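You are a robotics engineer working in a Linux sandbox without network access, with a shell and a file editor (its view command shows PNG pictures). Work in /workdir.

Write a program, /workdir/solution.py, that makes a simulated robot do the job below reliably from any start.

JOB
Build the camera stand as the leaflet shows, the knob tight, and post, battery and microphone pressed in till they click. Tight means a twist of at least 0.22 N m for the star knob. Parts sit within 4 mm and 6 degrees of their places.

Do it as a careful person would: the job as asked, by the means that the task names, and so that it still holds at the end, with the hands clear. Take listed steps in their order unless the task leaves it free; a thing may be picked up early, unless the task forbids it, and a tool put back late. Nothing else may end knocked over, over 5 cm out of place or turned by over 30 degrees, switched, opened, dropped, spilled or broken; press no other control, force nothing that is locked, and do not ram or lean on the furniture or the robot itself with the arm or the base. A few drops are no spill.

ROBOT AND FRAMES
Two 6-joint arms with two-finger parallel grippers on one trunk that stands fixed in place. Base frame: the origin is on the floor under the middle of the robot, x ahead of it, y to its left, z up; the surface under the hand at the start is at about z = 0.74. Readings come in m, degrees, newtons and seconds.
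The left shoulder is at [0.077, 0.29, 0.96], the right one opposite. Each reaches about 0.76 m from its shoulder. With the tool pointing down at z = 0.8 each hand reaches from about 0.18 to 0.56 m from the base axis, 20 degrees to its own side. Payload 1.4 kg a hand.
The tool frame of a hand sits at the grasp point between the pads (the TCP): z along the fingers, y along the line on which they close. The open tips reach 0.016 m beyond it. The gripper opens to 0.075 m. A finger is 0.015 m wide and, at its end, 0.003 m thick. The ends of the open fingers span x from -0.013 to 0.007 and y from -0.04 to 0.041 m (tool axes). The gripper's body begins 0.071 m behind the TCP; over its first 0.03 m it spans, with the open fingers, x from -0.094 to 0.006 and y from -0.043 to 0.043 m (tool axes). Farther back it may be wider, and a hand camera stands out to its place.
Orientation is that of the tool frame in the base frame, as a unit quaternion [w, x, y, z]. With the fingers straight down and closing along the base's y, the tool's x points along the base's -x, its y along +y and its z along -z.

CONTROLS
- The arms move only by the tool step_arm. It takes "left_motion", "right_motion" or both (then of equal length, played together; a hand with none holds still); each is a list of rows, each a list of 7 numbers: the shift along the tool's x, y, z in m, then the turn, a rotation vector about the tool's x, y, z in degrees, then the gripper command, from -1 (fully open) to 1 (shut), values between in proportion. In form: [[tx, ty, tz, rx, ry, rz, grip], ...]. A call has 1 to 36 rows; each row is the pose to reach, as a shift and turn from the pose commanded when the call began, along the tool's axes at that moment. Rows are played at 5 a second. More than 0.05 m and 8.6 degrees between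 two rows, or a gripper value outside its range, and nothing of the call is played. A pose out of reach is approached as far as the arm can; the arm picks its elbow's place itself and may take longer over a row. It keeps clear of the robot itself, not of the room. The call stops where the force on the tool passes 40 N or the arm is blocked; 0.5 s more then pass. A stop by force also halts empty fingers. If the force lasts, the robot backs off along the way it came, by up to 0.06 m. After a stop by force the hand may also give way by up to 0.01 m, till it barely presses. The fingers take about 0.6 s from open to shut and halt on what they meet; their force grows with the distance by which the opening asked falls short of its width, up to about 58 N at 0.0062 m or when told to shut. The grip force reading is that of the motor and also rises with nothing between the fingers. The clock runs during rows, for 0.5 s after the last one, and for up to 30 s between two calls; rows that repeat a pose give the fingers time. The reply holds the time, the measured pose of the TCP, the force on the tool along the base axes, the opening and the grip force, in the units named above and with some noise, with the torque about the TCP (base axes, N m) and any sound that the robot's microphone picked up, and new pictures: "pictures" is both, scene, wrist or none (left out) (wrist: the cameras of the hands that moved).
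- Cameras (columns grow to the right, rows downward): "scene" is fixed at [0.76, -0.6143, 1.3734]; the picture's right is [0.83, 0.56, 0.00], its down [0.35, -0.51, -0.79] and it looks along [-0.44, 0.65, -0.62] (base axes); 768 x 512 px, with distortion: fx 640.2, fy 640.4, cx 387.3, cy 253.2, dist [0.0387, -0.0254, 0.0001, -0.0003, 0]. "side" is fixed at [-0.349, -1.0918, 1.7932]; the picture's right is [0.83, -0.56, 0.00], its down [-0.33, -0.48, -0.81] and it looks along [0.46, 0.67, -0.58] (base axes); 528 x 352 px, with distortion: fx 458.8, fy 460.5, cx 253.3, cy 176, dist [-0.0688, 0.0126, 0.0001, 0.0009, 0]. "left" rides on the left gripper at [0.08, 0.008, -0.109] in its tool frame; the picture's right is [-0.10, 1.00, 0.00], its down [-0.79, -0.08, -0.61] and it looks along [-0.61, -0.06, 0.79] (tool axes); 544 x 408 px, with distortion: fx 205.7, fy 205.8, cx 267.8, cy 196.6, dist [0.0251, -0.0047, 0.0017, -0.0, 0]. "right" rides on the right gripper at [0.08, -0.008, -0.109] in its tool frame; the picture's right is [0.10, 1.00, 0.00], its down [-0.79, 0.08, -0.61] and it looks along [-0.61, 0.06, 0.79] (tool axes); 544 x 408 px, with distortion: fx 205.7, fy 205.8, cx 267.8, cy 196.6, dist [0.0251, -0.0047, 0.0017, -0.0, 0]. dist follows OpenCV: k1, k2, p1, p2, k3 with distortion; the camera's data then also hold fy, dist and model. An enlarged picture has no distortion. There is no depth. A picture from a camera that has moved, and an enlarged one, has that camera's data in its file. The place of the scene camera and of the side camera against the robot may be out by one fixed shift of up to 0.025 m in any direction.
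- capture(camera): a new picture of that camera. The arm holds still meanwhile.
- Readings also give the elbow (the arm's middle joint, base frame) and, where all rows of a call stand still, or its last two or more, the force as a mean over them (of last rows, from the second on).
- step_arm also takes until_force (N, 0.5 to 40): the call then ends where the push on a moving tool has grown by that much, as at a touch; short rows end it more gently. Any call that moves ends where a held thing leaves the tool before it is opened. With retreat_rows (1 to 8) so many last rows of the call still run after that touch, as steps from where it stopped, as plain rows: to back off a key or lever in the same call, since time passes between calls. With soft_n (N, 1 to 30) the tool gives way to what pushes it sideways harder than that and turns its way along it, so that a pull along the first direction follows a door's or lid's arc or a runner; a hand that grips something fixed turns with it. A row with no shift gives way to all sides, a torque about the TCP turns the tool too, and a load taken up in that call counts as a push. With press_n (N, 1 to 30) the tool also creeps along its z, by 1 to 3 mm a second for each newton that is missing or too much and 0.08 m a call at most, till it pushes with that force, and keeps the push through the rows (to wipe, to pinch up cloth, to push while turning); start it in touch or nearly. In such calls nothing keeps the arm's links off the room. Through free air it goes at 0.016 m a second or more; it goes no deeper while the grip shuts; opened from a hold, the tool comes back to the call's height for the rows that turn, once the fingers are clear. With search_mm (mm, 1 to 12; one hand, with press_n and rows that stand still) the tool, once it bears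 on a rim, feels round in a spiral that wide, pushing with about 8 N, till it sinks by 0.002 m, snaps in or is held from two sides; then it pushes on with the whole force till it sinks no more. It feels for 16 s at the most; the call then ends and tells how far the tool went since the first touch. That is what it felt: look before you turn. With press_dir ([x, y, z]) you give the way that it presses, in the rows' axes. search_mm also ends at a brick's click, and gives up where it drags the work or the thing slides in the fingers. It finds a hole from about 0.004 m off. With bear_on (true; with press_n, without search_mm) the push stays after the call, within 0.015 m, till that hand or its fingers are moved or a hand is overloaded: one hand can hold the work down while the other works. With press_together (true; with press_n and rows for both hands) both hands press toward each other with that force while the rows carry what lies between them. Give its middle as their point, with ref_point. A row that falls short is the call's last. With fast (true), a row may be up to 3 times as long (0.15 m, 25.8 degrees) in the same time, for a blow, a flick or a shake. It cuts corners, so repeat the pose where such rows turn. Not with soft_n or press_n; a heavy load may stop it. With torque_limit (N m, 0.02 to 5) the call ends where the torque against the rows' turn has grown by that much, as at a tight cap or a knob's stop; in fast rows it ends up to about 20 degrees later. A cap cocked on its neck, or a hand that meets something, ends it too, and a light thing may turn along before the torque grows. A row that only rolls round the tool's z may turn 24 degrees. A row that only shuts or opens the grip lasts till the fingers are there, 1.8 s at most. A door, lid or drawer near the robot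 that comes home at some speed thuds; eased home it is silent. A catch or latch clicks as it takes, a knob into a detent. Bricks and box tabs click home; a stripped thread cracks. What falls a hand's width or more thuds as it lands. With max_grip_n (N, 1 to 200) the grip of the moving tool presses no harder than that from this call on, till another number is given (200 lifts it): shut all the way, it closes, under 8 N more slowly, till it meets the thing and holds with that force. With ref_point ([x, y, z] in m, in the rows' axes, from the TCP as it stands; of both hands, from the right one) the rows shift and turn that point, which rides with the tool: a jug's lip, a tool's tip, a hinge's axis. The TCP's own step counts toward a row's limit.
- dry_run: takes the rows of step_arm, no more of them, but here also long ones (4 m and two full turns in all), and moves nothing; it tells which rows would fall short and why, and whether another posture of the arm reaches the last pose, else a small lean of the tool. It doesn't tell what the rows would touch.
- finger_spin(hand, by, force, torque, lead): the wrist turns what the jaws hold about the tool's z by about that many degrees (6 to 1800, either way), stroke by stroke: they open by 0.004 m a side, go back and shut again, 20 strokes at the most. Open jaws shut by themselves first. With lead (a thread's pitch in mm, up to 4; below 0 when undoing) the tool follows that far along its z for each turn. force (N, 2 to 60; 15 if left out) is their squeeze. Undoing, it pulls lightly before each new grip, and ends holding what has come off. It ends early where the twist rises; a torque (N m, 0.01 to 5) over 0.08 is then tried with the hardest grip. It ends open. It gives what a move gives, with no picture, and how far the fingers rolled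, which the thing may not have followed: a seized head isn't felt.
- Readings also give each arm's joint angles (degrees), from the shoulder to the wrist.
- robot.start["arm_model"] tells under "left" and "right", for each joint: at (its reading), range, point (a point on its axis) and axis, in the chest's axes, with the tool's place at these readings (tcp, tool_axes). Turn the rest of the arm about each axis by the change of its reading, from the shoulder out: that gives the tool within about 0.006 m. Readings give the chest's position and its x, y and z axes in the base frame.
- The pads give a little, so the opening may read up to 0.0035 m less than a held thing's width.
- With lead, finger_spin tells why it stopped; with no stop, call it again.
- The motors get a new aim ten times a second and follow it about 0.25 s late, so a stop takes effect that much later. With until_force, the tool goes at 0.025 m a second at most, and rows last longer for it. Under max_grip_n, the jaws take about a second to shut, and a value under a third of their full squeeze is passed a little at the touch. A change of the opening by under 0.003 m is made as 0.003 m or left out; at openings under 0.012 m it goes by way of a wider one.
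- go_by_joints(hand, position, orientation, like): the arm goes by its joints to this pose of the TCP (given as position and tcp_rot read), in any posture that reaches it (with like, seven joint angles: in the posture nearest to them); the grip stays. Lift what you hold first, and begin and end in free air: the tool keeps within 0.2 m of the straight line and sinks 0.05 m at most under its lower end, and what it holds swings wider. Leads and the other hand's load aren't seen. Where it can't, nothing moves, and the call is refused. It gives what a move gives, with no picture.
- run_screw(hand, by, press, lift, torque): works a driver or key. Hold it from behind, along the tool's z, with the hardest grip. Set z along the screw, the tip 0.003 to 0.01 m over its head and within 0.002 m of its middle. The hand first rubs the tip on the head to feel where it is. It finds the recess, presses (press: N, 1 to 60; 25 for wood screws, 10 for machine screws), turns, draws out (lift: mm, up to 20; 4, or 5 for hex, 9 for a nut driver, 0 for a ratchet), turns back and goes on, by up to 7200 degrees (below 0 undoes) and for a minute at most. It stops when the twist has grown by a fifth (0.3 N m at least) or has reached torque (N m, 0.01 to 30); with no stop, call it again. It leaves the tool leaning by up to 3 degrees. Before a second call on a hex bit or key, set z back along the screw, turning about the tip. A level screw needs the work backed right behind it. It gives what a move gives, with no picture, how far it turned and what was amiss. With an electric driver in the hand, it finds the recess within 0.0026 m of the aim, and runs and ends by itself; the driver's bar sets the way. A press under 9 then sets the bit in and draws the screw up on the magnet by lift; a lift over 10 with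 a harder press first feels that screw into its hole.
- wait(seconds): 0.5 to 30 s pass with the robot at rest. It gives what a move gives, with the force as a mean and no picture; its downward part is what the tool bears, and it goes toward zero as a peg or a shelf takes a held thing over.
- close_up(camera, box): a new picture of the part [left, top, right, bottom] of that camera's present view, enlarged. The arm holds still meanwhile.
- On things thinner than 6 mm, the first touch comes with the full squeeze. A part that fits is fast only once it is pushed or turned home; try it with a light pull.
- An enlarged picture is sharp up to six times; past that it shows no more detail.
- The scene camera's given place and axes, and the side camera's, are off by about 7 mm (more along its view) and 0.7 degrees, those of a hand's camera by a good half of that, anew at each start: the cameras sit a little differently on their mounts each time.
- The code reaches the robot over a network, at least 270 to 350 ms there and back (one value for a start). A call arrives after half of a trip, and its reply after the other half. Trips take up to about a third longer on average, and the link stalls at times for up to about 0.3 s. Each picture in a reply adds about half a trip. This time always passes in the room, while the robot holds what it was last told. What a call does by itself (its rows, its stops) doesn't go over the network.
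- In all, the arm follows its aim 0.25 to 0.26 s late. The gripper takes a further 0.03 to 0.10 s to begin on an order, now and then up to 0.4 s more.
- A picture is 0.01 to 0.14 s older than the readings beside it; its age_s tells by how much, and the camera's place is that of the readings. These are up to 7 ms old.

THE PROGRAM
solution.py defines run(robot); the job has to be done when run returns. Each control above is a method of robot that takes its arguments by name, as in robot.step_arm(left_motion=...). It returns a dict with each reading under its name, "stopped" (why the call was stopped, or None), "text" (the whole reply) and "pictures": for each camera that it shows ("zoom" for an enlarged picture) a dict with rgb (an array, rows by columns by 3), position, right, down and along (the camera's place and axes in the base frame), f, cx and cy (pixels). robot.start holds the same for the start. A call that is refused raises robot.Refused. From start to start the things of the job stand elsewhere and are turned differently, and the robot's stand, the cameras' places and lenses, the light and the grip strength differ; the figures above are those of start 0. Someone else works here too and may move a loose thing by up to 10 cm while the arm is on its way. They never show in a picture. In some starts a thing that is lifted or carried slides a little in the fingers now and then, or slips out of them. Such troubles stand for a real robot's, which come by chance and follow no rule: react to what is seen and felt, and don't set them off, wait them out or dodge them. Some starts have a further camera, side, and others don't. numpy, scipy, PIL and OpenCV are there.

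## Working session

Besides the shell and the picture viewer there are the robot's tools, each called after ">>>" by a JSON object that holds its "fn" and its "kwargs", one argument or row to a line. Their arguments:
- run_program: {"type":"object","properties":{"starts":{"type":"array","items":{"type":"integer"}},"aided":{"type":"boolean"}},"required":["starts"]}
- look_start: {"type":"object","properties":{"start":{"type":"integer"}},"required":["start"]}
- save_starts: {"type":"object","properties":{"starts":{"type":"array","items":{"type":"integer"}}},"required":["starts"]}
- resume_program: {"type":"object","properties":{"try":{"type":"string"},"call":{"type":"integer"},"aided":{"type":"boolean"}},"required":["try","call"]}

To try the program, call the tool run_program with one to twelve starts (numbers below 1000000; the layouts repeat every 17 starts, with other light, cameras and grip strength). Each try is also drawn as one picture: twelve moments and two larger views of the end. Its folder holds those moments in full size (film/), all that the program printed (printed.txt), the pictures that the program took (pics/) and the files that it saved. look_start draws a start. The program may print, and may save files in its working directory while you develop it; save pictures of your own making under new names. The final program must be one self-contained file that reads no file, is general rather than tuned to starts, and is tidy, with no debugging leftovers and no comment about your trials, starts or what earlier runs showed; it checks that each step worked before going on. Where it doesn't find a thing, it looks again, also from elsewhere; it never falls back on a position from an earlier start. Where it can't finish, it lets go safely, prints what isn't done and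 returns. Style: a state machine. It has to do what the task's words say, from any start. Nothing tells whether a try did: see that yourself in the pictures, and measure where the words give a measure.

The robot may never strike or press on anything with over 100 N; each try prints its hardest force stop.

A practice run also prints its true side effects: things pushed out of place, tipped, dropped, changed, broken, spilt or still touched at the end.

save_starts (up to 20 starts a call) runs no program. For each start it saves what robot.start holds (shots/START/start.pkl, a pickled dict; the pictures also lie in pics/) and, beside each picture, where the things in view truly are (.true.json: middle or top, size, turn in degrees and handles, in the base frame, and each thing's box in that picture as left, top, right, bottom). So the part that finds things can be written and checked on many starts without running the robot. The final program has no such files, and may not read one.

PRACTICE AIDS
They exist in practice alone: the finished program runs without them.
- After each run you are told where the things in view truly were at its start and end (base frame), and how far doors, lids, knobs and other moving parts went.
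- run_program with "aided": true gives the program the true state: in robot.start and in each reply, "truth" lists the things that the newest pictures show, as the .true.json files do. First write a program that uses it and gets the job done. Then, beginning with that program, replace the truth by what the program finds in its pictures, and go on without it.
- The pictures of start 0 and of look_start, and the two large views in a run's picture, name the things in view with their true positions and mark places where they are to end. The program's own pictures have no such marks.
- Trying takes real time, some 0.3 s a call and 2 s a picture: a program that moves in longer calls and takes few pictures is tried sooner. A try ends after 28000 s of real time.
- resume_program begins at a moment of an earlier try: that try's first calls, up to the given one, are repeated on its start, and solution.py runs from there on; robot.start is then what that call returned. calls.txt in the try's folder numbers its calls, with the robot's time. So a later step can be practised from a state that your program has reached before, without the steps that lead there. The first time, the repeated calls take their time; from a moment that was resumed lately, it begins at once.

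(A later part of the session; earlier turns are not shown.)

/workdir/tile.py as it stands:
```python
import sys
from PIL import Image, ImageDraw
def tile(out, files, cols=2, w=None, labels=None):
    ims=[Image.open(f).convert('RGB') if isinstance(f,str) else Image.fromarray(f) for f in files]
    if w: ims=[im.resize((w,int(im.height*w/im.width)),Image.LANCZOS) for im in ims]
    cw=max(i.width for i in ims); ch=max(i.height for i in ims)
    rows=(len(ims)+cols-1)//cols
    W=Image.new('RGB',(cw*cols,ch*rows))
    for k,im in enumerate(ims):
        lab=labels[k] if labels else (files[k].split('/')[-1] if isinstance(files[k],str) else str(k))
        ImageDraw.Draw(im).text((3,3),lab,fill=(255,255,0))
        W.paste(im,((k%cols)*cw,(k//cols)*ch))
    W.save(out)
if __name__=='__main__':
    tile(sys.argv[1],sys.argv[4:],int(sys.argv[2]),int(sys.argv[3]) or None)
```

```bash
cd /workdir/runs/037_start140; grep -n "== .* battery" log.txt | head -40; grep -v -E "fit |mv " log.txt | awk '/== choose battery|== choose camera/{f=1} f' | head -120
```

```text
626:925 == look_ahead battery call 430
627:925 == choose battery call 430
634:925 == approach battery call 432
642:946 == grasp battery call 441
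644:950 == carry battery call 443
652:960 == recover battery call 448
653:961 == retrieve battery call 449
1205:1171 == next_step battery call 562
1208:1171 == look_ahead battery call 563
1209:1171 == choose battery call 563
1226:1221 == recover battery call 576
1227:1256 == next_step battery call 578
1230:1256 == search battery call 579
1783:1482 == recover battery call 716
1784:1494 == next_step battery call 718
1786:1494 == search battery call 719
2342:1714 == recover battery call 857
2343:1725 == next_step battery call 859
2346:1725 == search battery call 860
2900:1953 == give_up battery call 997
836 == choose camera call 388
836 mark camera -1 1.05 -0.45 right 0.45
836 mark camera 1 0.89 1.03 left 0.58
836   carry True k=10 [ 564. -211.  817.] table 14 slope 36 [ 411. -135.  990.] arm 9 plate 50
836 plan camera 0 False ('right', 0.46, 0.046, [-2.0, 0.0, 63.0], 'skew', 0, 'tilt', 7, None)
836 == approach camera call 391
844 route right 1.0 60 2 False 
863 pick miss [-0.68  2.13 -0.64] [-0.25 -0.12  0.13]
863 == grasp camera call 401
865 grasped 0.0457 0.046
867 == carry camera call 403
867   carry True k=13 [ 564. -212.  817.] table 12 slope 35 [ 411. -135.  992.] arm 9 plate 50
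867 plan camera 0 False ('right', 0.27, 0.046, [-2.0, -0.0, 64.0], 'skew', 0, 'tilt', 8, None)
867 route right 1.0 60 3 True 
883 == align camera call 408
883   shifted camera camera right gate 1.6 least 0.21 wide 0.56
883 misplaced [-2.24  1.36 41.23] [0.43 0.95 0.01] sigma [0.33 0.2  0.29] [True, True] [True, True]
883 !! MISHAP the camera has slid in the fingers
883 == recover camera call 410
890 == carry camera call 412
890   carry True k=0 [ 410. -134.  995.] arm 7 plate 50 [ 411. -133.  997.] arm 9 plate 50
890 plan camera 0 False ('right', 0.29, 0.046, [-0.0, -0.0, 69.0], 'skew', 0, 'tilt', 7, None)
890 route right 1.0 60 1 True 
894 == align camera call 416
894 misplaced [ 0.84 -0.06 44.22] [ 0.07  0.16 -0.09] sigma [0.22 0.15 0.23] [True, True] [True, True]
900 misplaced [-0.34  0.13 39.86] [ 0.1   0.28 -0.  ] sigma [0.18 0.1  0.2 ] [True, True] [True, True]
900 == insert camera call 421
908 sunk [-0.05  0.48 12.07] [-3.8 -2.2 -3.9]
916 wiggled [-0.23  1.05  7.28] [ 1.2  0.7 -1.8]
916 == lower camera call 423
920 home [ 0.67 -0.06  2.  ] [0.8 0.7 2.5]
920 == release camera call 424
925 == check_seat camera call 429
925 seated camera [-0.34  0.36  1.91] [ 0.15 -0.09 -0.22]
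925 belief plate [404.0, -168.0, 760.0] 77 block [524.0, 213.0, 757.0] -90 post [387.0, -241.0, 842.0] 77 lamp [403.0, -173.0, 862.0] 77 spacer [387.0, -241.0, 886.0] 77 arm [401.0, -178.0, 910.0] 77 knob [387.0, -241.0, 933.0] -48 camera [411.0, -133.0, 923.0] 77 battery [311.0, 34.0, 751.0] 106 microphone [566.0, 281.0, 751.0] -166
925 == next_step camera call 429
925 == look_ahead battery call 430
925 == choose battery call 430
925 mark battery 1 1.08 0.64 scene 0.64
925 mark battery 1 1.03 1.41 right 0.77
925   carry True k=6 [308.  34. 783.] table 14 trunk 16 [ 408. -132. 1001.] camera 9 plate 50
925 plan battery 0 False ('right', 1.3, 0.042, [0.0, 3.0, 29.0], 'skew', 0, 'tilt', 15, None)
925 == approach battery call 432
932 route right 1.0 60 3 False 
946 pick miss [ 0.15 -0.66 -1.07] [-0.13  0.03  0.29]
946 == grasp battery call 441
948 grasped 0.0407 0.042
950 == carry battery call 443
950   carry True k=1 [309.  33. 787.] table 16 trunk 16 [ 407. -132. 1002.] camera 9 plate 50
950 plan battery 0 False ('right', 0.34, 0.042, [0.0, 4.0, 30.0], 'skew', 0, 'tilt', 15, None)
950 route right 1.0 60 2 True 
960 !! MISHAP stopped in row 14 (right hand): the held thing left the tool; the commanded pose is now the measured one
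960 == recover battery call 448
961 == retrieve battery call 449
965 guesses scene battery 0.0 [(0.14, [509.0, -148.0]), (0.13, [499.0, -178.0]), (0.13, [507.0, -156.0]), (0.13, [499.0, -179.0])]
965 guesses scene battery 0.012 [(0.18, [438.0, -107.0]), (0.17, [458.0, -197.0]), (0.17, [483.0, -176.0]), (0.16, [426.0, -237.0])]
965 route right 1.0 60 1 False 
974 guesses scene battery 0.0 [(0.12, [222.0, -141.0]), (0.12, [222.0, -140.0]), (0.12, [486.0, -157.0]), (0.12, [247.0, -153.0])]
974 guesses scene battery 0.012 [(0.18, [458.0, -197.0]), (0.16, [464.0, -170.0]), (0.16, [438.0, -107.0]), (0.16, [430.0, -217.0])]
974 guesses left battery 0.0 [(0.14, [354.0, -56.0]), (0.13, [360.0, -59.0]), (0.13, [423.0, -45.0]), (0.13, [374.0, -25.0])]
974 guesses left battery 0.012 [(0.17, [420.0, -217.0]), (0.16, [354.0, -221.0]), (0.14, [420.0, -212.0]), (0.14, [356.0, -113.0])]
974 guesses right battery 0.0 [(0.12, [331.0, -187.0]), (0.12, [348.0, -110.0]), (0.11, [333.0, -87.0]), (0.11, [338.0, -139.0])]
974 guesses right battery 0.012 [(0.2, [431.0, -175.0]), (0.2, [406.0, -73.0]), (0.19, [358.0, -102.0]), (0.17, [437.0, -152.0])]
974 guesses side battery 0.0 [(0.12, [327.0, -248.0]), (0.12, [325.0, -197.0]), (0.11, [415.0, 50.0]), (0.11, [395.0, 35.0])]
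974 guesses side battery 0.012 [(0.19, [466.0, -181.0]), (0.16, [401.0, -107.0]), (0.16, [445.0, -208.0]), (0.16, [472.0, -160.0])]
974 guesses scene battery 0.0 [(0.15, [477.0, 175.0]), (0.14, [726.0, 91.0]), (0.13, [789.0, 163.0]), (0.13, [768.0, -62.0])]
974 guesses left battery 0.0 [(0.17, [738.0, 190.0]), (0.15, [741.0, 52.0]), (0.14, [747.0, 73.0]), (0.14, [828.0, -173.0])]
974 guesses right battery 0.0 [(0.14, [735.0, -95.0]), (0.14, [459.0, 181.0]), (0.13, [831.0, -83.0]), (0.12, [768.0, -464.0])]
974 guesses side battery 0.0 [(0.14, [780.0, 124.0]), (0.13, [720.0, 202.0]), (0.13, [333.0, -254.0]), (0.12, [786.0, -104.0])]
974 guesses scene battery 0.0 [(0.19, [749.0, -84.0]), (0.19, [794.0, 161.0]), (0.17, [778.0, -73.0]), (0.17, [164.0, 233.0])]
974 guesses scene battery 0.012 [(0.18, [458.0, -197.0]), (0.16, [464.0, -170.0]), (0.16, [438.0, -107.0]), (0.16, [430.0, -217.0])]
974 guesses left battery 0.0 [(0.18, [511.0, 290.0]), (0.18, [448.0, 488.0]), (0.17, [738.0, 190.0]), (0.17, [755.0, -152.0])]
974 guesses left battery 0.012 [(0.17, [420.0, -217.0]), (0.16, [354.0, -221.0]), (0.14, [420.0, -212.0]), (0.14, [356.0, -113.0])]
974 guesses right battery 0.0 [(0.24, [773.0, -94.0]), (0.19, [691.0, -91.0]), (0.17, [804.0, -98.0]), (0.17, [689.0, -100.0])]
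974 guesses right battery 0.012 [(0.2, [431.0, -175.0]), (0.2, [406.0, -73.0]), (0.19, [358.0, -102.0]), (0.17, [437.0, -152.0])]
974 guesses side battery 0.0 [(0.17, [242.0, 121.0]), (0.16, [267.0, 124.0]), (0.16, [752.0, -84.0]), (0.16, [692.0, 59.0])]
974 guesses side battery 0.012 [(0.19, [466.0, -181.0]), (0.16, [401.0, -107.0]), (0.16, [445.0, -208.0]), (0.16, [472.0, -160.0])]
974 route right 1.0 60 1 False 
1023 guesses right battery 0.0 [(0.12, [308.0, -223.0]), (0.12, [308.0, -227.0]), (0.11, [317.0, -115.0]), (0.1, [335.0, -103.0])]
1023 guesses right battery 0.012 [(0.2, [387.0, -90.0]), (0.16, [410.0, -211.0]), (0.15, [401.0, -208.0]), (0.14, [405.0, -104.0])]
1023 guesses right battery 0.0 [(0.11, [216.0, 79.0]), (0.09, [216.0, 55.0]), (0.09, [315.0, 466.0]), (0.09, [216.0, 112.0])]
1023 guesses right battery 0.0 [(0.12, [650.0, 95.0]), (0.12, [393.0, 429.0]), (0.12, [308.0, -223.0]), (0.12, [308.0, -227.0])]
1023 guesses right battery 0.012 [(0.2, [387.0, -90.0]), (0.16, [410.0, -211.0]), (0.15, [401.0, -208.0]), (0.14, [405.0, -104.0])]
1023 route left 1.0 60 1 False 
1039 guesses left battery 0.0 [(0.13, [416.0, -40.0]), (0.12, [344.0, -56.0]), (0.12, [370.0, -32.0]), (0.11, [452.0, -77.0])]
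1039 guesses left battery 0.012 [(0.24, [447.0, -77.0]), (0.24, [369.0, -56.0]), (0.24, [458.0, -124.0]), (0.22, [387.0, -203.0])]
1039 verdicts battery 0.62 [False, False, False] up [ 0.96  0.05 -0.27]
1039 guesses left battery 0.0 [(0.11, [771.0, 193.0]), (0.1, [735.0, 187.0]), (0.1, [363.0, -59.0]), (0.1, [831.0, 211.0])]
1039 guesses left battery 0.0 [(0.19, [825.0, 186.0]), (0.15, [828.0, 56.0]), (0.13, [416.0, -40.0]), (0.12, [711.0, 54.0])]
1039 guesses left battery 0.012 [(0.24, [447.0, -77.0]), (0.24, [369.0, -56.0]), (0.24, [458.0, -124.0]), (0.22, [387.0, -203.0])]
1039 route left 1.0 60 1 False 
1058 guesses left battery 0.0 [(0.16, [369.0, -27.0]), (0.15, [354.0, -53.0]), (0.14, [329.0, -73.0]), (0.13, [366.0, -18.0])]
1058 guesses left battery 0.012 [(0.19, [351.0, -206.0]), (0.19, [425.0, -187.0]), (0.18, [352.0, -58.0]), (0.17, [431.0, -178.0])]
1058 guesses left battery 0.0 [(0.15, [354.0, -53.0]), (0.11, [213.0, -161.0]), (0.11, [213.0, -197.0]), (0.1, [660.0, 493.0])]
1058 guesses left battery 0.0 [(0.16, [369.0, -27.0]), (0.15, [354.0, -53.0]), (0.15, [825.0, 450.0]), (0.15, [732.0, 447.0])]
1058 guesses left battery 0.012 [(0.19, [351.0, -206.0]), (0.19, [425.0, -187.0]), (0.18, [352.0, -58.0]), (0.17, [431.0, -178.0])]
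1058 route right 1.0 60 2 False 
1074 guesses right battery 0.0 [(0.14, [319.0, -233.0]), (0.14, [302.0, -229.0]), (0.12, [322.0, -258.0]), (0.11, [321.0, -230.0])]
1074 guesses right battery 0.012 [(0.19, [431.0, -154.0]), (0.18, [432.0, -104.0]), (0.16, [371.0, -191.0]), (0.16, [442.0, -161.0])]
1074 guesses right battery 0.0 [(0.11, [321.0, -230.0]), (0.11, [210.0, -5.0]), (0.1, [783.0, -470.0]), (0.1, [210.0, -278.0])]
1074 guesses right battery 0.0 [(0.15, [330.0, 356.0]), (0.14, [319.0, -233.0]), (0.14, [302.0, -229.0]), (0.13, [825.0, -447.0])]
1074 guesses right battery 0.012 [(0.19, [431.0, -154.0]), (0.18, [432.0, -104.0]), (0.16, [371.0, -191.0]), (0.16, [442.0, -161.0])]
1074 route left 1.0 60 1 False 
1090 guesses left battery 0.0 [(0.12, [401.0, -10.0]), (0.12, [499.0, -59.0]), (0.11, [426.0, -36.0]), (0.11, [450.0, -42.0])]
1090 guesses left battery 0.012 [(0.16, [465.0, -110.0]), (0.15, [444.0, -104.0]), (0.15, [440.0, -62.0]), (0.14, [459.0, -71.0])]
1090 guesses left battery 0.0 [(0.18, [738.0, 190.0]), (0.13, [831.0, 184.0]), (0.12, [771.0, 187.0]), (0.12, [828.0, -197.0])]
1090 guesses left battery 0.0 [(0.18, [738.0, 190.0]), (0.16, [819.0, -208.0]), (0.15, [677.0, -61.0]), (0.15, [697.0, -88.0])]
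1090 guesses left battery 0.012 [(0.16, [465.0, -110.0]), (0.15, [444.0, -104.0]), (0.15, [440.0, -62.0]), (0.14, [459.0, -71.0])]
1090 route right 1.0 60 3 False 
1106 guesses right battery 0.0 [(0.05, [439.0, 17.0]), (0.05, [444.0, 36.0]), (0.05, [444.0, 40.0]), (0.04, [419.0, 25.0])]
1106 guesses right battery 0.012 [(0.15, [368.0, -123.0]), (0.13, [356.0, -131.0]), (0.13, [364.0, -100.0]), (0.13, [366.0, -113.0])]
1106 guesses right battery 0.0 [(0.15, [471.0, 175.0]), (0.13, [732.0, 61.0]), (0.12, [807.0, 256.0]), (0.12, [741.0, 244.0])]
1106 guesses right battery 0.0 [(0.17, [668.0, -135.0]), (0.17, [697.0, -136.0]), (0.15, [682.0, 2.0]), (0.15, [471.0, 175.0])]
1106 guesses right battery 0.012 [(0.15, [368.0, -123.0]), (0.15, [417.0, -279.0]), (0.13, [356.0, -131.0]), (0.13, [419.0, -279.0])]
1106 route right 1.0 60 2 False 
1125 guesses right battery 0.0 [(0.11, [238.0, -43.0]), (0.11, [238.0, -56.0]), (0.1, [238.0, -19.0]), (0.1, [219.0, -35.0])]
1125 guesses right battery 0.012 [(0.15, [359.0, -108.0]), (0.14, [405.0, -101.0]), (0.13, [403.0, -95.0]), (0.13, [394.0, -144.0])]
1125 guesses right battery 0.0 [(0.14, [465.0, 178.0]), (0.12, [807.0, -74.0]), (0.12, [735.0, 58.0]), (0.12, [732.0, -92.0])]
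1125 guesses right battery 0.0 [(0.18, [662.0, -123.0]), (0.17, [770.0, -91.0]), (0.17, [677.0, -76.0]), (0.16, [677.0, -100.0])]
1125 guesses right battery 0.012 [(0.15, [359.0, -108.0]), (0.14, [405.0, -101.0]), (0.14, [419.0, -260.0]), (0.14, [417.0, -252.0])]
```

View /workdir/runs/037_start140/film.png

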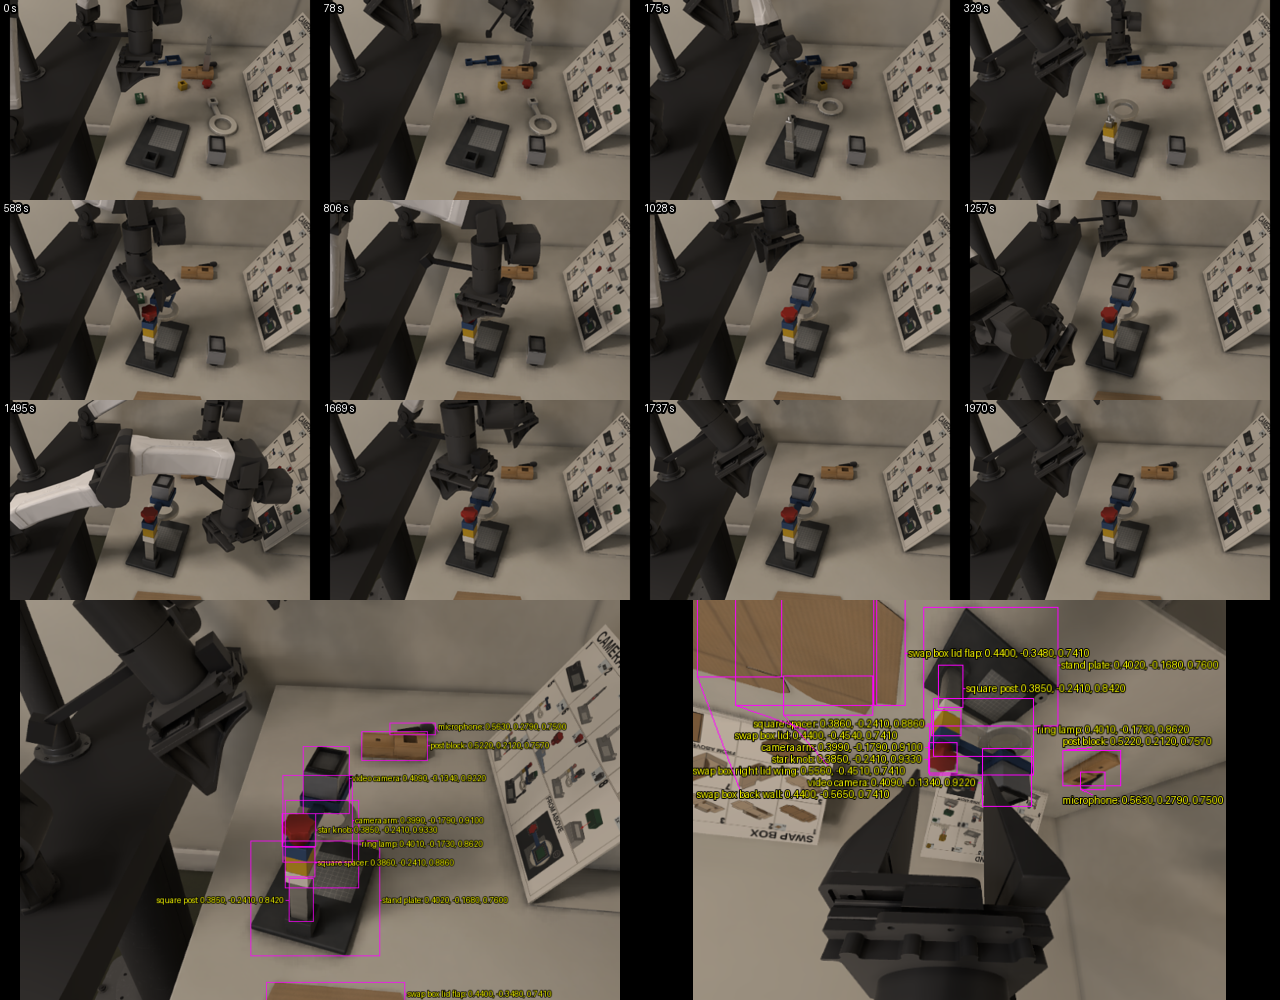

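```bash
cd /workdir/runs/037_start140; sed -n 636,660p log.txt | cut -c1-400; sed -n 440,452p calls.txt | cut -c1-500; ls pics | awk -F_ '$1>=441 && $1<=452'; sed -n 1195,1232p log.txt | cut -c1-250
```

```text
936   fit 185 right plate OK  s0.66 n418 seen0.53 sur0.7 tint0.59 c0.00 [-0.1  0.3 -0. ] [-0.1 -0.1  0. ] 
936   fit 186 right battery OK  s0.91 n145 seen1.00 sur1.5 tint0.84 c0.00 [ 0.6 -0.5  0.3] [ 0.1 -0.1 -0. ] 
936   fit 187 scene battery OK  s0.80 n166 seen0.94 sur0.9 tint0.89 c0.00 [ 0.  -0.2 -0. ] [ 0. -0. -0.] 
940   fit 188 right battery OK  s0.91 n145 seen1.00 sur0.8 tint0.86 c0.00 [-0.1 -0.1  0.5] [ 0.  -0.1  0. ] 
946   fit 189 right battery OK  s0.89 n145 seen1.00 sur1.6 tint0.88 c0.00 [-0.6  0.6  0.4] [ 0.1 -0.   0.1] 
946 pick miss [ 0.15 -0.66 -1.07] [-0.13  0.03  0.29]
946 == grasp battery call 441
948 grasped 0.0407 0.042
950 == carry battery call 443
950   fit 190 right battery OK  s0.80 n112 seen0.77 sur1.1 tint0.86 c0.00 [-1.  -0.5  1. ] [-1.3  2.5 -0.5] 
950   fit 191 scene battery OK  s0.73 n110 seen0.62 sur3.1 tint1.00 c0.00 [ 1.1  0.  -1.3] [ 0.8 -1.4  0.5] 
950   carry True k=1 [309.  33. 787.] table 16 trunk 16 [ 407. -132. 1002.] camera 9 plate 50
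950 plan battery 0 False ('right', 0.34, 0.042, [0.0, 4.0, 30.0], 'skew', 0, 'tilt', 15, None)
950 route right 1.0 60 2 True 
957     mv r 21 [ 351.3  -92.3 1007.3] lead [-9.74  6.29 -6.84  1.32  2.96  9.22] F [-0.2 -0.1 -0.8] w0.0 heard: thud, thud stopped in row 14 (right hand): the held thing left the tool; the commanded pose is now the measured one
960 !! MISHAP stopped in row 14 (right hand): the held thing left the tool; the commanded pose is now the measured one
960 == recover battery call 448
961 == retrieve battery call 449
965   fit 192 scene plate OK  s0.59 n535 seen0.64 sur0.4 tint0.99 c0.00 [-0.  -0.   0.1] [ 0. -0. -0.] 
965   fit 192 scene block OK  s0.68 n313 seen1.00 sur0.9 tint1.00 c0.00 [-0.2  0.1  0.1] [ 0. -0. -0.] 
965 guesses scene battery 0.0 [(0.14, [509.0, -148.0]), (0.13, [499.0, -178.0]), (0.13, [507.0, -156.0]), (0.13, [499.0, -179.0])]
965 guesses scene battery 0.012 [(0.18, [438.0, -107.0]), (0.17, [458.0, -197.0]), (0.17, [483.0, -176.0]), (0.16, [426.0, -237.0])]
965   fit 192 scene battery BAD s0.56 n159 seen0.90 sur3.9 tint0.09 c0.00 [-22.7   3.1  -0.4] [ 3.   6.3 18.8] judge
965   fit 192 scene battery BAD s0.69 n115 seen0.88 sur3.4 tint0.09 c0.00 [-19.6  -0.1   1.5] [ -1.8   7.7 -16.1] judge
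965   fit 192 scene battery BAD s0.62 n160 seen0.90 sur3.4 tint0.09 c0.00 [-21.4   0.8   0.1] [ 4.2  6.9 10.4] judge
440 945.7 s step_arm
441 946.1 s close_up
442 948.2 s step_arm
443 950.3 s step_arm
444 950.6 s close_up
445 951.5 s close_up
446 957.1 s step_arm
447 958.5 s wait
448 959.6 s go_by_joints
449 961.0 s wait
450 962.6 s step_arm
451 964.9 s step_arm
452 965.2 s capture
441_right.json
441_right.png
442_zoom.json
442_zoom.png
443_zoom.json
443_zoom.png
445_zoom.json
445_zoom.png
447_zoom.json
447_zoom.png
450_zoom.json
450_zoom.png
451_zoom.json
451_zoom.png
1171   fit 289 right battery OK  s0.88 n103 seen0.58 sur0.6 tint1.00 c0.00 [ 2.4 -1.  -0. ] [-3.  1.  1.] judge
1171   fit 289 right battery BAD s0.85 n49 seen0.36 sur0.9 tint1.00 c0.00 [ 1.5  5.6 -0.5] [-3.2  1.1  0.5] judge
1171   fit 289 right battery BAD s0.89 n56 seen0.43 sur0.8 tint0.06 c0.00 [ 3.7 -1.   1.1] [-3.2  1.   0.5] judge
1171   fit 289 right battery BAD s0.91 n67 seen0.49 sur0.5 tint0.06 c0.00 [-0.5 -0.7 -0.1] [-3.   0.6  0.4] judge
1171   fit 289 right battery BAD s0.79 n59 seen0.41 sur1.6 tint1.00 c0.00 [ 1.7 10.5  0.8] [-3.6 -0.7 -0. ] judge
1171   fit 289 right battery OK  s0.85 n98 seen0.64 sur0.5 tint1.00 c0.00 [-1.  -0.4  0.8] [-2.6  1.3  0.1] judge
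1171   fit 289 right battery BAD s0.77 n60 seen0.41 sur1.6 tint1.00 c0.00 [ 2.8 10.2  0.9] [-3.5 -0.3  0.1] judge
1171   fit 290 scene battery BAD s0.28 n156 seen0.88 sur1.9 tint1.00 c0.00 [1.1 0.6 0.9] [ 0.2  0.  -0. ] 
1171   fit 291 side battery OK  s0.63 n59 seen0.33 sur0.8 tint1.00 c0.00 [  2.    4.8 -11.5] [ 0.1  0.4 -0. ] 
1171 verdicts battery 0.88 [False, None, True] up [ 1.   -0.01 -0.05]
1171 == next_step battery call 562
1171   fit 292 scene plate OK  s0.66 n434 seen0.52 sur0.6 tint0.97 c0.00 [0.1 0.2 0.1] [ 0. -0. -0.] 
1171   fit 292 scene block OK  s0.67 n313 seen1.00 sur0.6 tint1.00 c0.00 [-0.2  0.1 -0. ] [-0. -0. -0.] 
1171 == look_ahead battery call 563
1171 == choose battery call 563
1171   fit 293 scene battery BAD s0.29 n154 seen0.87 sur1.7 tint1.00 c0.00 [0.1 0.5 3.5] [0.  0.3 0.4] 
1171   fit 294 right battery OK  s0.83 n79 seen0.45 sur1.9 tint1.00 c0.00 [-0.4 -0.   0.8] [-0.1  0.1  0.1] 
1171   fit 295 side battery OK  s0.55 n66 seen0.37 sur0.4 tint1.00 c0.00 [ 1.9  4.5 -4.6] [ 0.   0.1 -0. ] 
1171 mark battery -1 0.36 0.32 side 0.74
1171 route right 1.0 60 1 False 
1189 route right 1.0 60 2 False 
1196   fit 296 right battery BAD s0.41 n87 seen0.49 sur2.9 tint1.00 c0.00 [-3.4  3.9 -6.6] [0.8 0.1 0.3] 
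1196 route right 1.0 60 2 False 
1202 route right 1.0 60 2 False 
1208   fit 297 right battery BAD s0.36 n81 seen0.46 sur3.0 tint1.00 c0.00 [-2.9  4.1 -6.8] [ 0.8 -0.1  0.3] 
1208 route right 1.0 60 2 False 
1215 route right 1.0 60 2 False 
1221   fit 298 right battery BAD s0.35 n88 seen0.50 sur2.6 tint1.00 c0.00 [-3.8  3.3 -6.5] [0.6 0.3 0.2] 
1221 plan battery 0 False None
1221 improvised battery 0
1221 !! MISHAP no way to take the battery
1221 == recover battery call 576
1256 == next_step battery call 578
1256   fit 299 scene plate OK  s0.73 n536 seen0.64 sur0.9 tint0.99 c0.00 [ 0.1  0.4 -0.1] [-0.  0. -0.] 
1256   fit 299 scene block OK  s0.68 n313 seen1.00 sur0.5 tint1.00 c0.00 [-0.1  0.1 -0. ] [-0. -0. -0.] 
1256 == search battery call 579
1256   fit 300 scene plate OK  s0.74 n536 seen0.64 sur0.6 tint0.99 c0.00 [ 0.1  0.2 -0.1] [-0.  0. -0.] 
1256   fit 300 scene block OK  s0.68 n313 seen1.00 sur0.4 tint1.00 c0.00 [-0.1  0.1 -0. ] [-0. -0. -0.] 
```

```bash
cd /workdir/dev; cat src/j_job.py
```

```text
# ----------------------------------------------------------------- the job

MOST_SETBACKS = 12
KNOB_TORQUE, KNOB_PITCH, THREAD = 0.58, 1.25 * MM, 2200 * DEG


class Builder:
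    """The state machine: each state does one thing, checks that it worked, and returns the next state."""

    def __init__(self, robot):
        self.robot, self.belief = robot, Belief()
        self.hands = Hands(robot, self.belief)
        self.sight = Sight(robot, self.belief, self.hands.openings)
        self.planner = Planner(self.belief)
        self.arms = Arms(self.hands, self.planner)
        self.finder = Finder(self.sight, self.arms)
        self.mounted, self.foreseen, self.tight = set(), set(), False
        self.name, self.plan, self.side = None, None, "left"
        self.ahead, self.lay_down = (), False
        self.stroke, self.screwed = None, 0.0
        self.setbacks = self.hitches = self.tries = self.strokes = 0

    def run(self):
        state = self.survey
        state = TRACE.get("resume") or state  #dev
        while state:
            trace_state(self, state)  #dev
            try:
                state = state()
            except (Mishap, self.robot.Refused) as trouble:
                trace("!! MISHAP", trouble)  #dev
                self.setbacks += 1
                state = self.recover if self.setbacks < MOST_SETBACKS + 3 else self.give_up

    # ---- what the states share

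    def cameras(self):
        return self.side, "scene", other(self.side), "side"

    def seat(self, height=0.0):
        """The pose of the part in hand at this height over its seat."""
        part = PARTS[self.name]
        return self.belief.where(part.host) @ part.seat @ shift(z=height) @ self.plan.likeness

    def tool_for(self, T):
        """The tool's pose that puts the part in hand at T."""
        return T @ inv(self.belief.value[self.name])

    def misplacement(self):
        """How far the part in hand is from its seat: a twist in the seat's axes."""
        likeness = inv(self.plan.likeness)
        return untwist(inv(self.seat() @ likeness) @ self.belief.where(self.name) @ likeness)

    def foot(self):
        """The point of the part that goes into its seat first."""
        return (self.belief.where(self.name) @ inv(self.plan.likeness))[:3, 3]

    def over_seat(self):
        return (self.plan.spot is None and PARTS[self.name].host in self.belief
                and norm(self.misplacement()[:2]) < 15 * MM)

    def clicked(self):
        return PARTS[self.name].clicks and self.hands.heard("snap", "click")

    def inspect(self, wide=False):
        """Looks at the part in hand and at what it goes on, from two sides at least, and gives its misplacement."""
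        name, part = self.name, PARTS[self.name]
        hosts = [part.host] + [STEPS[STEPS.index(name) - 1]] * (name in ("spacer", "arm", "knob"))
        mouth = (self.seat(part.tight) @ inv(self.plan.likeness))[:3, 3]
        points = self.sight.corners(name)
        points = np.vstack([mouth, points if wide else points[np.linalg.norm(points - mouth, axis=1) < 0.045]])
        held, below = [], []
        for camera in self.cameras():
            if camera in self.sight.frames and min(held.count(True), below.count(True)) < 2:
                seen = self.sight.look(camera, [name] + hosts, points, 0.035 if wide else 0.02, carried=wide)
                held.append(seen[name])
                below.append(any(seen.get(host) for host in hosts) or seen[part.host])
        if True not in below and False in below:
            self.find_stand()
        if wide and True not in held and self.sight.confirm(name, self.cameras(), widen=2.5) is False:
            self.lay_down = True
            raise Mishap(f"the {name} is not seen in the hand")
        miss = self.misplacement()
        trace("misplaced", miss[:3] * 1e3, miss[3:] / DEG, "sigma", np.sqrt(np.diag(self.belief.doubt(part.host, name)[1]))[:3] * 1e3, held, below)  #dev
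        return miss

    def find_stand(self):
        if not self.sight.confirm("plate", self.cameras(), 2, widen=3.0):
            self.belief.forget("plate")
            raise Mishap("the plate is not where it was")

    def lift_off(self):
        """Lifts the part in hand clear of its seat, as far as the arm reaches."""
        here, room = self.belief.where(self.side), self.planner.room(self.side)
        for rise in np.arange(PARTS[self.name].clear + HOVER - self.misplacement()[2], 0, -2 * MM):
            if joint_room(room.joints(shift(z=rise) @ here)) > 0:
                return self.hands.line(self.side, shift(z=rise) @ here, 0.15)

    def let_go(self, parent):
        name, side, hands = self.name, self.side, self.hands
        hands.masses[side] = hands.widths[side] = 0.0
        hands.relax(side)
        self.belief.attach(name, parent)
        self.belief.loosen(name, spread(1, 1, 1.2, 1.5, 1.5, 1.5))
        hands.set_opening(side, opening_for(self.plan.width, self.belief.where(side)))
        with suppress(Mishap):
            self.arms.back_off(side)

    # ---- choosing what to do

    def survey(self):
        self.finder.survey(self.robot.start["pictures"])
        for name in PARTS:
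            if name not in self.belief:
                self.finder.search(name)
        trace_truth(self.belief)  #dev
        return self.next_step

    def next_step(self):
        to_do = [name for name in STEPS if name not in self.mounted]
        self.ahead, self.lay_down = (), False
        if self.setbacks >= MOST_SETBACKS:
            return self.give_up
        if "plate" not in self.belief:
            self.name = "plate"
            return self.search
        if "knob" in self.mounted and not self.tight:
            return self.tighten
        if not to_do:
            return self.finish
        self.name = to_do[0]
        self.finder.review()
        return self.look_ahead if self.name in self.belief else self.search

    def search(self):
        if self.finder.search(self.name):
            return self.next_step
        if self.name in STEPS and self.find_on_seat((0.0,)):
            return self.check_seat
        self.setbacks += 3
        raise Mishap(f"the {self.name} is not found")

    def look_ahead(self):
        """Fetches a later part now if the stand will be in its way by then."""
        for k in range(STEPS.index(self.name) + 1, len(STEPS)):
            name = STEPS[k]
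            if name not in self.foreseen and all(n in self.belief for n in STEPS[:k + 1]):
                self.foreseen.add(name)
                if self.planner.plan(name, seated=STEPS[:k]) is None:
                    self.name, self.ahead, self.lay_down = name, STEPS[:k], True
                    break
        return self.choose

    def choose(self):
        name = self.name
        if name in self.sight.marks:
            self.finder.make_out(name)
        self.plan = self.planner.plan(name, None, self.ahead, self.lay_down)
        if self.plan is None and self.ahead:
            return self.next_step
        if self.plan is None:
            self.belief.forget(name)
            self.setbacks += 1
            raise Mishap(f"no way to take the {name}")
        self.side = self.plan.side
        stations = self.planner.stations(name, self.plan, self.planner.room(self.side))
        self.arms.make_way(self.side, stations, [T[:3, 3] for T in stations[1::2]])
        return self.approach

    # ---- taking a part

    def find_again(self, enough):
        """Makes sure that the part still lies where it did, and gives the tool's pose to take it."""
        name, belief = self.name, self.belief
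        if not self.sight.confirm(name, self.cameras(), enough, border=0.03):
            belief.forget(name)
            raise Mishap(f"the {name} is not where it was")
        return self.plan.pick(belief.where(name))

    def approach(self):
        """Brings the open fingers round the part. The grasp counts as failed till it holds."""
        name, plan, side, hands = self.name, self.plan, self.side, self.hands
        self.planner.failed.append((name, side, self.belief.where(name) @ plan.grasp))
        planned, opening = plan.pick(self.belief.where(name)), plan.opening(self.belief.where(name))
        self.arms.open_to(side, opening)
        room = self.planner.room(side)
        self.arms.travel(side, room.joints(room.way_out(planned, opening)))
        self.sight.overview(side)
        pick = self.find_again(2)
        if (norm(pick[:3, 3] - planned[:3, 3]) > 0.025 or angle_of(inv(planned) @ pick) > 25 * DEG
                or np.isinf(self.planner.room(side).close_quarters(name, pick, plan.width, opening, LIFT, -1.5 * MM))):
            raise Mishap(f"the {name} cannot be taken as planned")
        hands.line(side, pick @ shift(z=-26 * MM))
        pick = self.find_again(1)
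        for allowed in (2.0, 2.6, 3.5):
            hands.settle(side, pick)
            pick = self.find_again(1)
            miss = untwist(inv(pick) @ self.belief.where(side))
            trace("pick miss", miss[:3] * 1e3, miss[3:] / DEG)  #dev
            if norm(miss[:3] * [1, 0.6, 1]) < allowed * MM and norm(miss[3:]) < 1.4 * allowed * DEG:
                return self.grasp
        raise Mishap(f"the hand does not get to the {name}")

    def grasp(self):
        name, plan, side, belief, hands = self.name, self.plan, self.side, self.belief, self.hands
        pick, rise = plan.pick(belief.where(name)), self.planner.lift_for(name)
        miss = untwist(inv(belief.where(side)) @ pick)
        hands.set_opening(side, 0)
        trace("grasped", hands.openings[side], plan.width)  #dev
        if abs(hands.openings[side] - plan.width + MM) > 3.5 * MM:
            hands.set_opening(side, plan.opening(belief.where(name)))
            belief.loosen(name, spread(3, 3, 1, 1, 1, 5))
            raise Mishap(f"the fingers did not close on the {name} as planned")
        self.planner.failed.pop()
        held = twist(miss * [1, 0, 1, 0, 1, 0]) @ inv(plan.grasp)
        A = adjoint(inv(held))
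        belief.put(name, side, held, A @ spread(1.5, 0.4, 1.5, 1, 2.5, 1.5) @ A.T * (1 + 8 * abs(plan.skew)))
        hands.masses[side], hands.widths[side] = PARTS[name].mass, hands.openings[side]
        hands.sounds, self.tries, self.hitches = "", 0, 0
        hands.line(side, shift(z=rise) @ belief.where(side), 0.2)
        return self.carry

    def carry(self):
        name, side = self.name, self.side
        if not self.sight.confirm(name, self.cameras(), 2, border=0.03, carried=True):
            self.sight.confirm(name, self.cameras(), 2, widen=2.5)
        plan = self.planner.plan(name, self.plan, self.ahead, self.lay_down)
        if plan is None and self.hitches:
            self.foreseen.discard(name)
            plan = self.planner.parking(name, self.plan)
        if plan is None:
            self.lay_down = bool(self.ahead)
            raise Mishap(f"no way on with the {name}")
        self.plan = plan
        stations = self.planner.stations(name, plan, self.planner.room(side))
        self.arms.make_way(side, stations, [stations[-1][:3, 3]])
        self.arms.travel(side, self.hands.joints(side, stations[2]))
        self.sight.overview(side)
        return self.align if plan.spot is None else self.set_down

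    def set_down(self):
        name, spot, belief = self.name, self.plan.spot, self.belief
        self.sight.confirm(name, self.cameras(), 2)
        with suppress(Stop):
            self.hands.line(self.side, self.tool_for(shift(z=-1.5 * MM) @ spot), 0.08, rock=True)
        self.let_go(None)
        T = PARTS[name].laid(spot, belief.where(name))
        belief.put(name, None, T, about(T, apply(T, PARTS[name].shape.centre), spread(3, 3, 0.5, 0.5, 0.5, 4)))
        if self.tries or not self.sight.confirm(name, self.cameras(), 2):
            belief.forget(name)
            self.finder.search(name, True)
        self.setbacks += not self.ahead
        return self.next_step

    # ---- mounting it

    def align(self):
        """Brings the part right over its seat."""
        miss = self.inspect(True)
        slid = untwist(self.belief.value[self.name] @ self.plan.grasp)
        if norm(slid[:3]) > 4 * MM or norm(slid[3:]) > 5 * DEG:
            raise Mishap(f"the {self.name} has slid in the fingers")
        if norm(miss[:2]) > 30 * MM or norm(miss[3:]) > 15 * DEG:
            raise Mishap(f"the {self.name} is not over its seat")
        height = PARTS[self.name].clear + 4 * MM
        for _ in range(3):
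            self.hands.settle(self.side, self.tool_for(self.seat(height)))
            miss = self.inspect()
            if norm(miss[:2]) < 2.5 * MM and abs(miss[2] - height) < 4 * MM and norm(miss[3:]) < 2 * DEG:
                break
        return self.insert

    def entered(self, miss):
        depth = PARTS[self.name].tight - miss[2]
        return depth > (1.2 if norm(miss[:2]) < 1.2 * MM else 2.4) * MM

    def insert(self):
        """Lowers the part onto the mouth of its fit and feels its way in; failing that, lifts it for another try."""
        side, part, hands = self.side, PARTS[self.name], self.hands
        mouth, aside = self.seat(part.tight - MM), np.zeros(3)
        hands.line(side, self.tool_for(mouth), 0.05, rock=True)
        trace("sunk", self.misplacement()[:3] * 1e3, hands.forces[side])  #dev
        for least, most in ((0.3, 1.5), (1, 3.5), (2.5, 6)):
            hands.feel(side, self.tool_for(shift(*aside) @ mouth), self.foot(), least * MM, most * MM)
            trace("wiggled", self.misplacement()[:3] * 1e3, hands.forces[side])  #dev
            if self.entered(self.misplacement()):
                break
            aside += 0.6 * ((mouth @ inv(self.plan.likeness))[:3, 3] - self.foot()) * [1, 1, 0]
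        if self.misplacement()[2] > part.tight - 5 * MM and not self.entered(self.inspect()):
            return self.withdraw
        return self.lower if part.tight > 14 * MM else self.press if part.clicks else self.release

    def lower(self):
        """Slides the part down a long fit."""
        side, part, hands = self.side, PARTS[self.name], self.hands
        hands.line(side, self.tool_for(self.seat(-2 * MM)), 0.1, rock=True)
        trace("home", self.misplacement()[:3] * 1e3, hands.forces[side])  #dev
        if self.misplacement()[2] > (6 if part.clicks else 3) * MM:
            hands.feel(side, self.tool_for(self.seat(self.misplacement()[2] - 3 * MM)), self.foot(), MM, 4 * MM)
            hands.line(side, self.tool_for(self.seat(-2 * MM)), 0.1, rock=True)
            trace("home", self.misplacement()[:3] * 1e3, hands.forces[side])  #dev
            self.belief.loosen(self.name, 0.3 * self.sight.slack(self.name)[1])
            if self.inspect()[2] > 9 * MM:
                return self.withdraw
        return self.press if part.clicks else self.release

    def withdraw(self):
        self.lift_off()
        self.tries += 1
        if self.tries % 3 == 0:
            self.lay_down = self.tries % 6 == 0
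            raise Mishap(f"the {self.name} does not go in")
        return self.align

    def press(self):
        """Presses harder and harder till the part clicks."""
        for force in (19, 23, 27, 31):
            if not self.clicked():
                with suppress(Stop):
                    self.hands.press(self.side, self.foot(), force)
                trace("push", force, self.misplacement()[:3] * 1e3, self.misplacement()[3:] / DEG, self.hands.sounds)  #dev
        if not self.clicked():
            self.lay_down = self.hitches >= 2
            raise Mishap(f"the {self.name} did not click")
        return self.release

    def release(self):
        self.belief.relabel(self.name, inv(self.plan.likeness))
        self.let_go(PARTS[self.name].host)
        for camera in (self.side, "scene"):
            self.sight.look(camera, [self.name, PARTS[self.name].host])
        return self.check_seat

    def check_seat(self):
        """A part that is not down in its seat, or has not clicked, stays on the list and is taken up again."""
        name, part, belief = self.name, PARTS[self.name], self.belief
        miss = untwist(inv(part.seat) @ belief.value[name])
        trace("seated", name, miss[:3] * 1e3, miss[3:] / DEG)  #dev
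        trace_truth(belief)  #dev
        down = (norm(miss[:2]) < 4 * MM and miss[2] < (10.5 if name == "knob" else 5) * MM
                and norm(miss[3:5 if name == "knob" else 6]) < 6 * DEG)
        if not (self.clicked() if part.clicks else down):
            self.setbacks += 1
            return self.next_step
        belief.observe(part.host, name, part.seat, part.play)
        self.mounted.add(name)
        self.hands.sounds, self.setbacks = "", 0
        return self.next_step

    # ---- tightening the knob

    def tighten(self):
        """Brings a hand to the knob, for strokes as long as it can make."""
        self.name = "knob"
        side, stroke = self.planner.stroke()
        if side is None:
            raise Mishap("no hand can turn the knob")
        self.side, self.stroke, self.strokes = side, stroke, 0
        trace("stroke", self.side, len(self.stroke), np.degrees(np.arccos(-self.stroke[0][2, 2])))  #dev
        self.arms.make_way(side, [self.round_knob(angle) for angle in np.linspace(0, self.sweep(), 5)],
                           [self.belief.where("knob")[:3, 3]])
        self.arms.open_to(side, KNOB_OPENING)
        room = self.planner.room(side)
        self.arms.travel(side, room.joints(room.way_out(self.round_knob(0), KNOB_OPENING)))
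        self.sight.overview(side)
        self.find_knob()
        self.hands.line(side, self.round_knob(0))
        return self.turn

    def sweep(self):
        return (len(self.stroke) - 1) * 10 * DEG

    def round_knob(self, angle):
        """The tool's pose at this angle of a stroke."""
        return pose(rz(-angle), self.belief.where("knob")[:3, 3]) @ self.stroke[0]

    def sweep_to(self, start, end, pace, **options):
        angles = np.linspace(start, end, int(abs(end - start) / (10 * DEG)) + 2)[1:]
        self.hands.move(self.side, [self.hands.joints(self.side, self.round_knob(a)) for a in angles], pace, **options)

    def find_knob(self):
        if not self.sight.confirm("knob", self.cameras(), 2):
            self.find_stand()

    def grip_knob(self):
        hands, side = self.hands, self.side
        if self.strokes % 4 == 0:
            self.find_knob()
        miss = untwist(inv(self.round_knob(0)) @ self.belief.where(side))
        trace("knob", self.strokes, untwist(inv(PARTS["knob"].seat) @ self.belief.value["knob"])[:3] * 1e3, "plate", self.belief.where("plate")[:2, 3] * 1e3, round(yaw_of(self.belief.where("plate")) / DEG, 1), "off", miss[:3] * 1e3)  #dev
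        if norm(miss[:3]) > 2.5 * MM:
            hands.settle(side, self.round_knob(0))
        hands.set_opening(side, 0)
        self.strokes += 1
        self.belief.loosen("knob", spread(0.05, 0.05, 0.3, 0.1, 0.1, 6))
        if abs(hands.openings[side] - 38 * MM) > 3 * MM:
            hands.set_opening(side, KNOB_OPENING)
            if self.sight.confirm("knob", self.cameras(), widen=2.5) is False:
                self.find_stand()
                self.belief.forget("knob")
                self.mounted.remove("knob")
                self.screwed = 0.0
            raise Mishap("the fingers did not close on the knob")

    def note_turn(self, angle):
        """The knob has turned with the hand since that stood at this angle of its stroke; gives the new angle."""
        belief = self.belief
        turned = -rotvec(belief.where(self.side) @ inv(self.round_knob(angle)))[2]
        belief.value["knob"] = belief.value["knob"] @ pose(rz(-turned), -KNOB_PITCH * turned / (2 * np.pi) * Z)
        self.screwed += turned
        return angle + turned

    def turn(self):
        """One stroke. Near the end of the thread, or once the knob resists, it goes in steps and reads the twist."""
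        hands, side = self.hands, self.side
        self.grip_knob()
        angle, twist_felt, stopped = 0.0, 0.0, False
        while angle < self.sweep() - 4 * DEG and twist_felt < KNOB_TORQUE:
            wary = stopped or twist_felt > 0.25
            step = 7 * DEG if wary else max(THREAD - self.screwed, 18 * DEG)
            try:
                self.sweep_to(angle, min(angle + step, self.sweep()), 0.5 if wary else 0.9, force=-4 * Z,
                              **({"torque_limit": 0.5} if step > 30 * DEG else {}))
                stopped, twist_felt = False, hands.torques[side][2]
            except Stop as stop:
                if "torque" not in str(stop):
                    raise
                stopped = True
            finally:
                angle = self.note_turn(angle)
            trace("turned", round(angle / DEG), round(self.screwed / DEG), hands.torques[side], hands.forces[side])  #dev
        if twist_felt > 0.25:
            hands.relax(side)
        hands.set_opening(side, KNOB_OPENING)
        if twist_felt >= KNOB_TORQUE:
            return self.check_knob
        if self.screwed > 1.6 * THREAD:
            self.screwed = THREAD
            raise Mishap("the knob does not come tight")
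        self.sweep_to(angle, 0, 1.0)
        return self.turn

    def check_knob(self):
        """The knob has to be down on the arm; lamp and arm stand straight under it."""
        belief = self.belief
        self.arms.back_off(self.side)
        for name in ("lamp", "spacer", "arm"):
            belief.put(name, "post", PARTS[name].seat, spread(0.3, 0.3, 0.3, 0.5, 0.5, 1))
        for camera in (self.side, "scene"):
            self.sight.look(camera, ["arm", "knob", "lamp"], border=0.03)
        height = belief.between("arm", "knob")[0][2, 3] - 20 * MM
        trace("knob height", height * 1e3)  #dev
        if height > 3.5 * MM:
            raise Mishap("the knob resists but is not down")
        self.tight, self.setbacks = True, 0
        return self.next_step

    # ---- setbacks and the end

    def recover(self):
        """Gets the hand clear after a mishap, and finds out whether it still holds its part."""
        side, hands = self.side, self.hands
        hands.pause()
        name = self.arms.held(side)
        if name is None:
            if hands.grips[side] == 1:
                hands.set_opening(side, KNOB_OPENING)
            with suppress(Mishap):
                self.arms.back_off(side)
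            return self.next_step
        if self.over_seat() and self.clicked():
            return self.release
        if hands.has_lost(side):
            return self.retrieve
        if self.over_seat():
            self.lift_off()
        if "plate" not in self.belief and not self.finder.search("plate"):
            raise Mishap("the plate is not found")
        self.hitches += 1
        self.lay_down |= self.hitches == 5 or self.setbacks >= MOST_SETBACKS
        return self.carry

    def retrieve(self):
        """Seeks a part that has slipped out of the hand: on its seat, if it was over that, and round about."""
        name, side = self.name, self.side
        heights = (0.0, min(self.misplacement()[2], PARTS[name].tight)) if self.over_seat() else ()
        self.belief.forget(name)
        self.hands.set_opening(side, self.plan.width + 5 * MM)
        with suppress(Mishap):
            self.arms.back_off(side)
        if self.find_on_seat(heights):
            return self.check_seat
        self.finder.search(name, True)
        return self.next_step

    def find_on_seat(self, heights):
        name, part, belief = self.name, PARTS[self.name], self.belief
        last = belief.where(name) if name in belief.value else None
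        for height in heights if part.host in belief else ():
            belief.put(name, part.host, part.seat @ shift(z=height), spread(1.5, 1.5, 7, 3, 3, 6))
            if self.sight.confirm(name, self.cameras(), 2, border=0.03, widen=0):
                return True
            belief.put(name, None, belief.where(name) if last is None else last, ON_TABLE)
            belief.forget(name)
        return False

    def lower_and_let_go(self):
        room, T = self.planner.room(self.side), self.belief.where(self.side)
        load = apply(self.belief.value[self.name], PARTS[self.name].skin)
        while joint_room(room.joints(T)) > 2 * DEG and min(room.gaps(room.joints(T), self.plan.width, load)) > 0:
            T = shift(z=-2 * MM) @ T
        with suppress(Mishap):
            self.hands.line(self.side, T, 0.15)
        self.let_go(None)

    def give_up(self):
        with suppress(Mishap, self.robot.Refused):
            if self.arms.held(self.side):
                self.lower_and_let_go()
        self.arms.park()
        left = [f"the {name} is not mounted" for name in STEPS if name not in self.mounted]
        print("Not done:", ", ".join(left + ["the knob is not tight"] * (not self.tight)))

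    def finish(self):
        """Takes the hands clear, and looks once more at the parts that nothing holds down."""
        self.arms.park()
        for name in ("camera", "battery", "microphone"):
            if self.sight.confirm(name, ("scene", "side", *SIDE), widen=2.5) is False:
                trace("not on its seat", name)  #dev
                self.belief.forget(name)
                if self.finder.search(name, True):
                    self.mounted.remove(name)
                    return self.next_step
                self.arms.park()
                print(f"Not sure: the {name} was mounted, but is not seen in its place")
                break
        trace("DONE")  #dev
        return None


def run(robot):
    Builder(robot).run()
```

```bash
cd /workdir/runs/037_start140; ls ov | tail -n +285 | head -20; cd /workdir; python3 tile.py view/v.png 3 420 runs/037_start140/ov/190.jpg runs/037_start140/ov/191.jpg runs/037_start140/ov/289.jpg runs/037_start140/ov/290.jpg runs/037_start140/ov/291.jpg runs/037_start140/ov/296.jpg; grep -n "stopped in row\|heard: thud" runs/03[0-7]*/log.txt | grep -i "left the tool" | cut -c1-200
```

```text
286.jpg
287.jpg
288.jpg
289.jpg
290.jpg
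291.jpg
292.jpg
293.jpg
294.jpg
295.jpg
296.jpg
297.jpg
298.jpg
299.jpg
300.jpg
301.jpg
302.jpg
303.jpg
304.jpg
305.jpg
runs/033_start117/log.txt:166:1152     mv r 6 [402.7 183.5 781.2] lead [-0.12 -0.19  0.1   0.35  0.2  -0.01] F [ 1.2  1.8 -0.1] w0.0 stopped in row 5 (right hand): the held thing left the tool; the co
runs/033_start117/log.txt:167:1154 !! MISHAP stopped in row 5 (right hand): the held thing left the tool; the commanded pose is now the measured one
runs/035_start117/log.txt:37:1064     mv r 36 [358.7 -11.9 894.9] lead [  4.19  34.13 -17.09 -43.4  -13.9   25.7 ] F [ 0.8  1.5 -1.1] w0.0 stopped in row 18 (right hand): the held thing left the tool;
runs/035_start117/log.txt:38:1066 !! MISHAP stopped in row 18 (right hand): the held thing left the tool; the commanded pose is now the measured one
runs/036_start120/log.txt:657:971     mv r 36 [354.4 -87.1 836.8] lead [ -9.14  46.76 -62.54  43.42 -26.85  77.21] F [-0.3  0.2 -1.5] w0.0 stopped in row 9 (right hand): the held thing left the tool; 
runs/036_start120/log.txt:658:974 !! MISHAP stopped in row 9 (right hand): the held thing left the tool; the commanded pose is now the measured one
runs/036_start120/log.txt:725:1026     mv r 6 [337.2 -40.3 780.9] lead [ 0.03 -0.3  -0.06 -0.04  0.17 -0.05] F [ 0.2  0.2 -1. ] w0.0 stopped in row 6 (right hand): the held thing left the tool; the co
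runs/036_start120/log.txt:726:1028 !! MISHAP stopped in row 6 (right hand): the held thing left the tool; the commanded pose is now the measured one
runs/036_start129/log.txt:551:470     mv l 14 [328.5 295.  832.3] lead [ 21.31  12.76   0.01 -11.58  -0.5   -9.88] F [ 1.4  1.  -1.1] w0.0 stopped in row 5 (left hand): the held thing left the tool; t
runs/036_start129/log.txt:552:472 !! MISHAP stopped in row 5 (left hand): the held thing left the tool; the commanded pose is now the measured one
runs/037_start140/log.txt:650:957     mv r 21 [ 351.3  -92.3 1007.3] lead [-9.74  6.29 -6.84  1.32  2.96  9.22] F [-0.2 -0.1 -0.8] w0.0 heard: thud, thud stopped in row 14 (right hand): the held thing
runs/037_start140/log.txt:651:960 !! MISHAP stopped in row 14 (right hand): the held thing left the tool; the commanded pose is now the measured one
```

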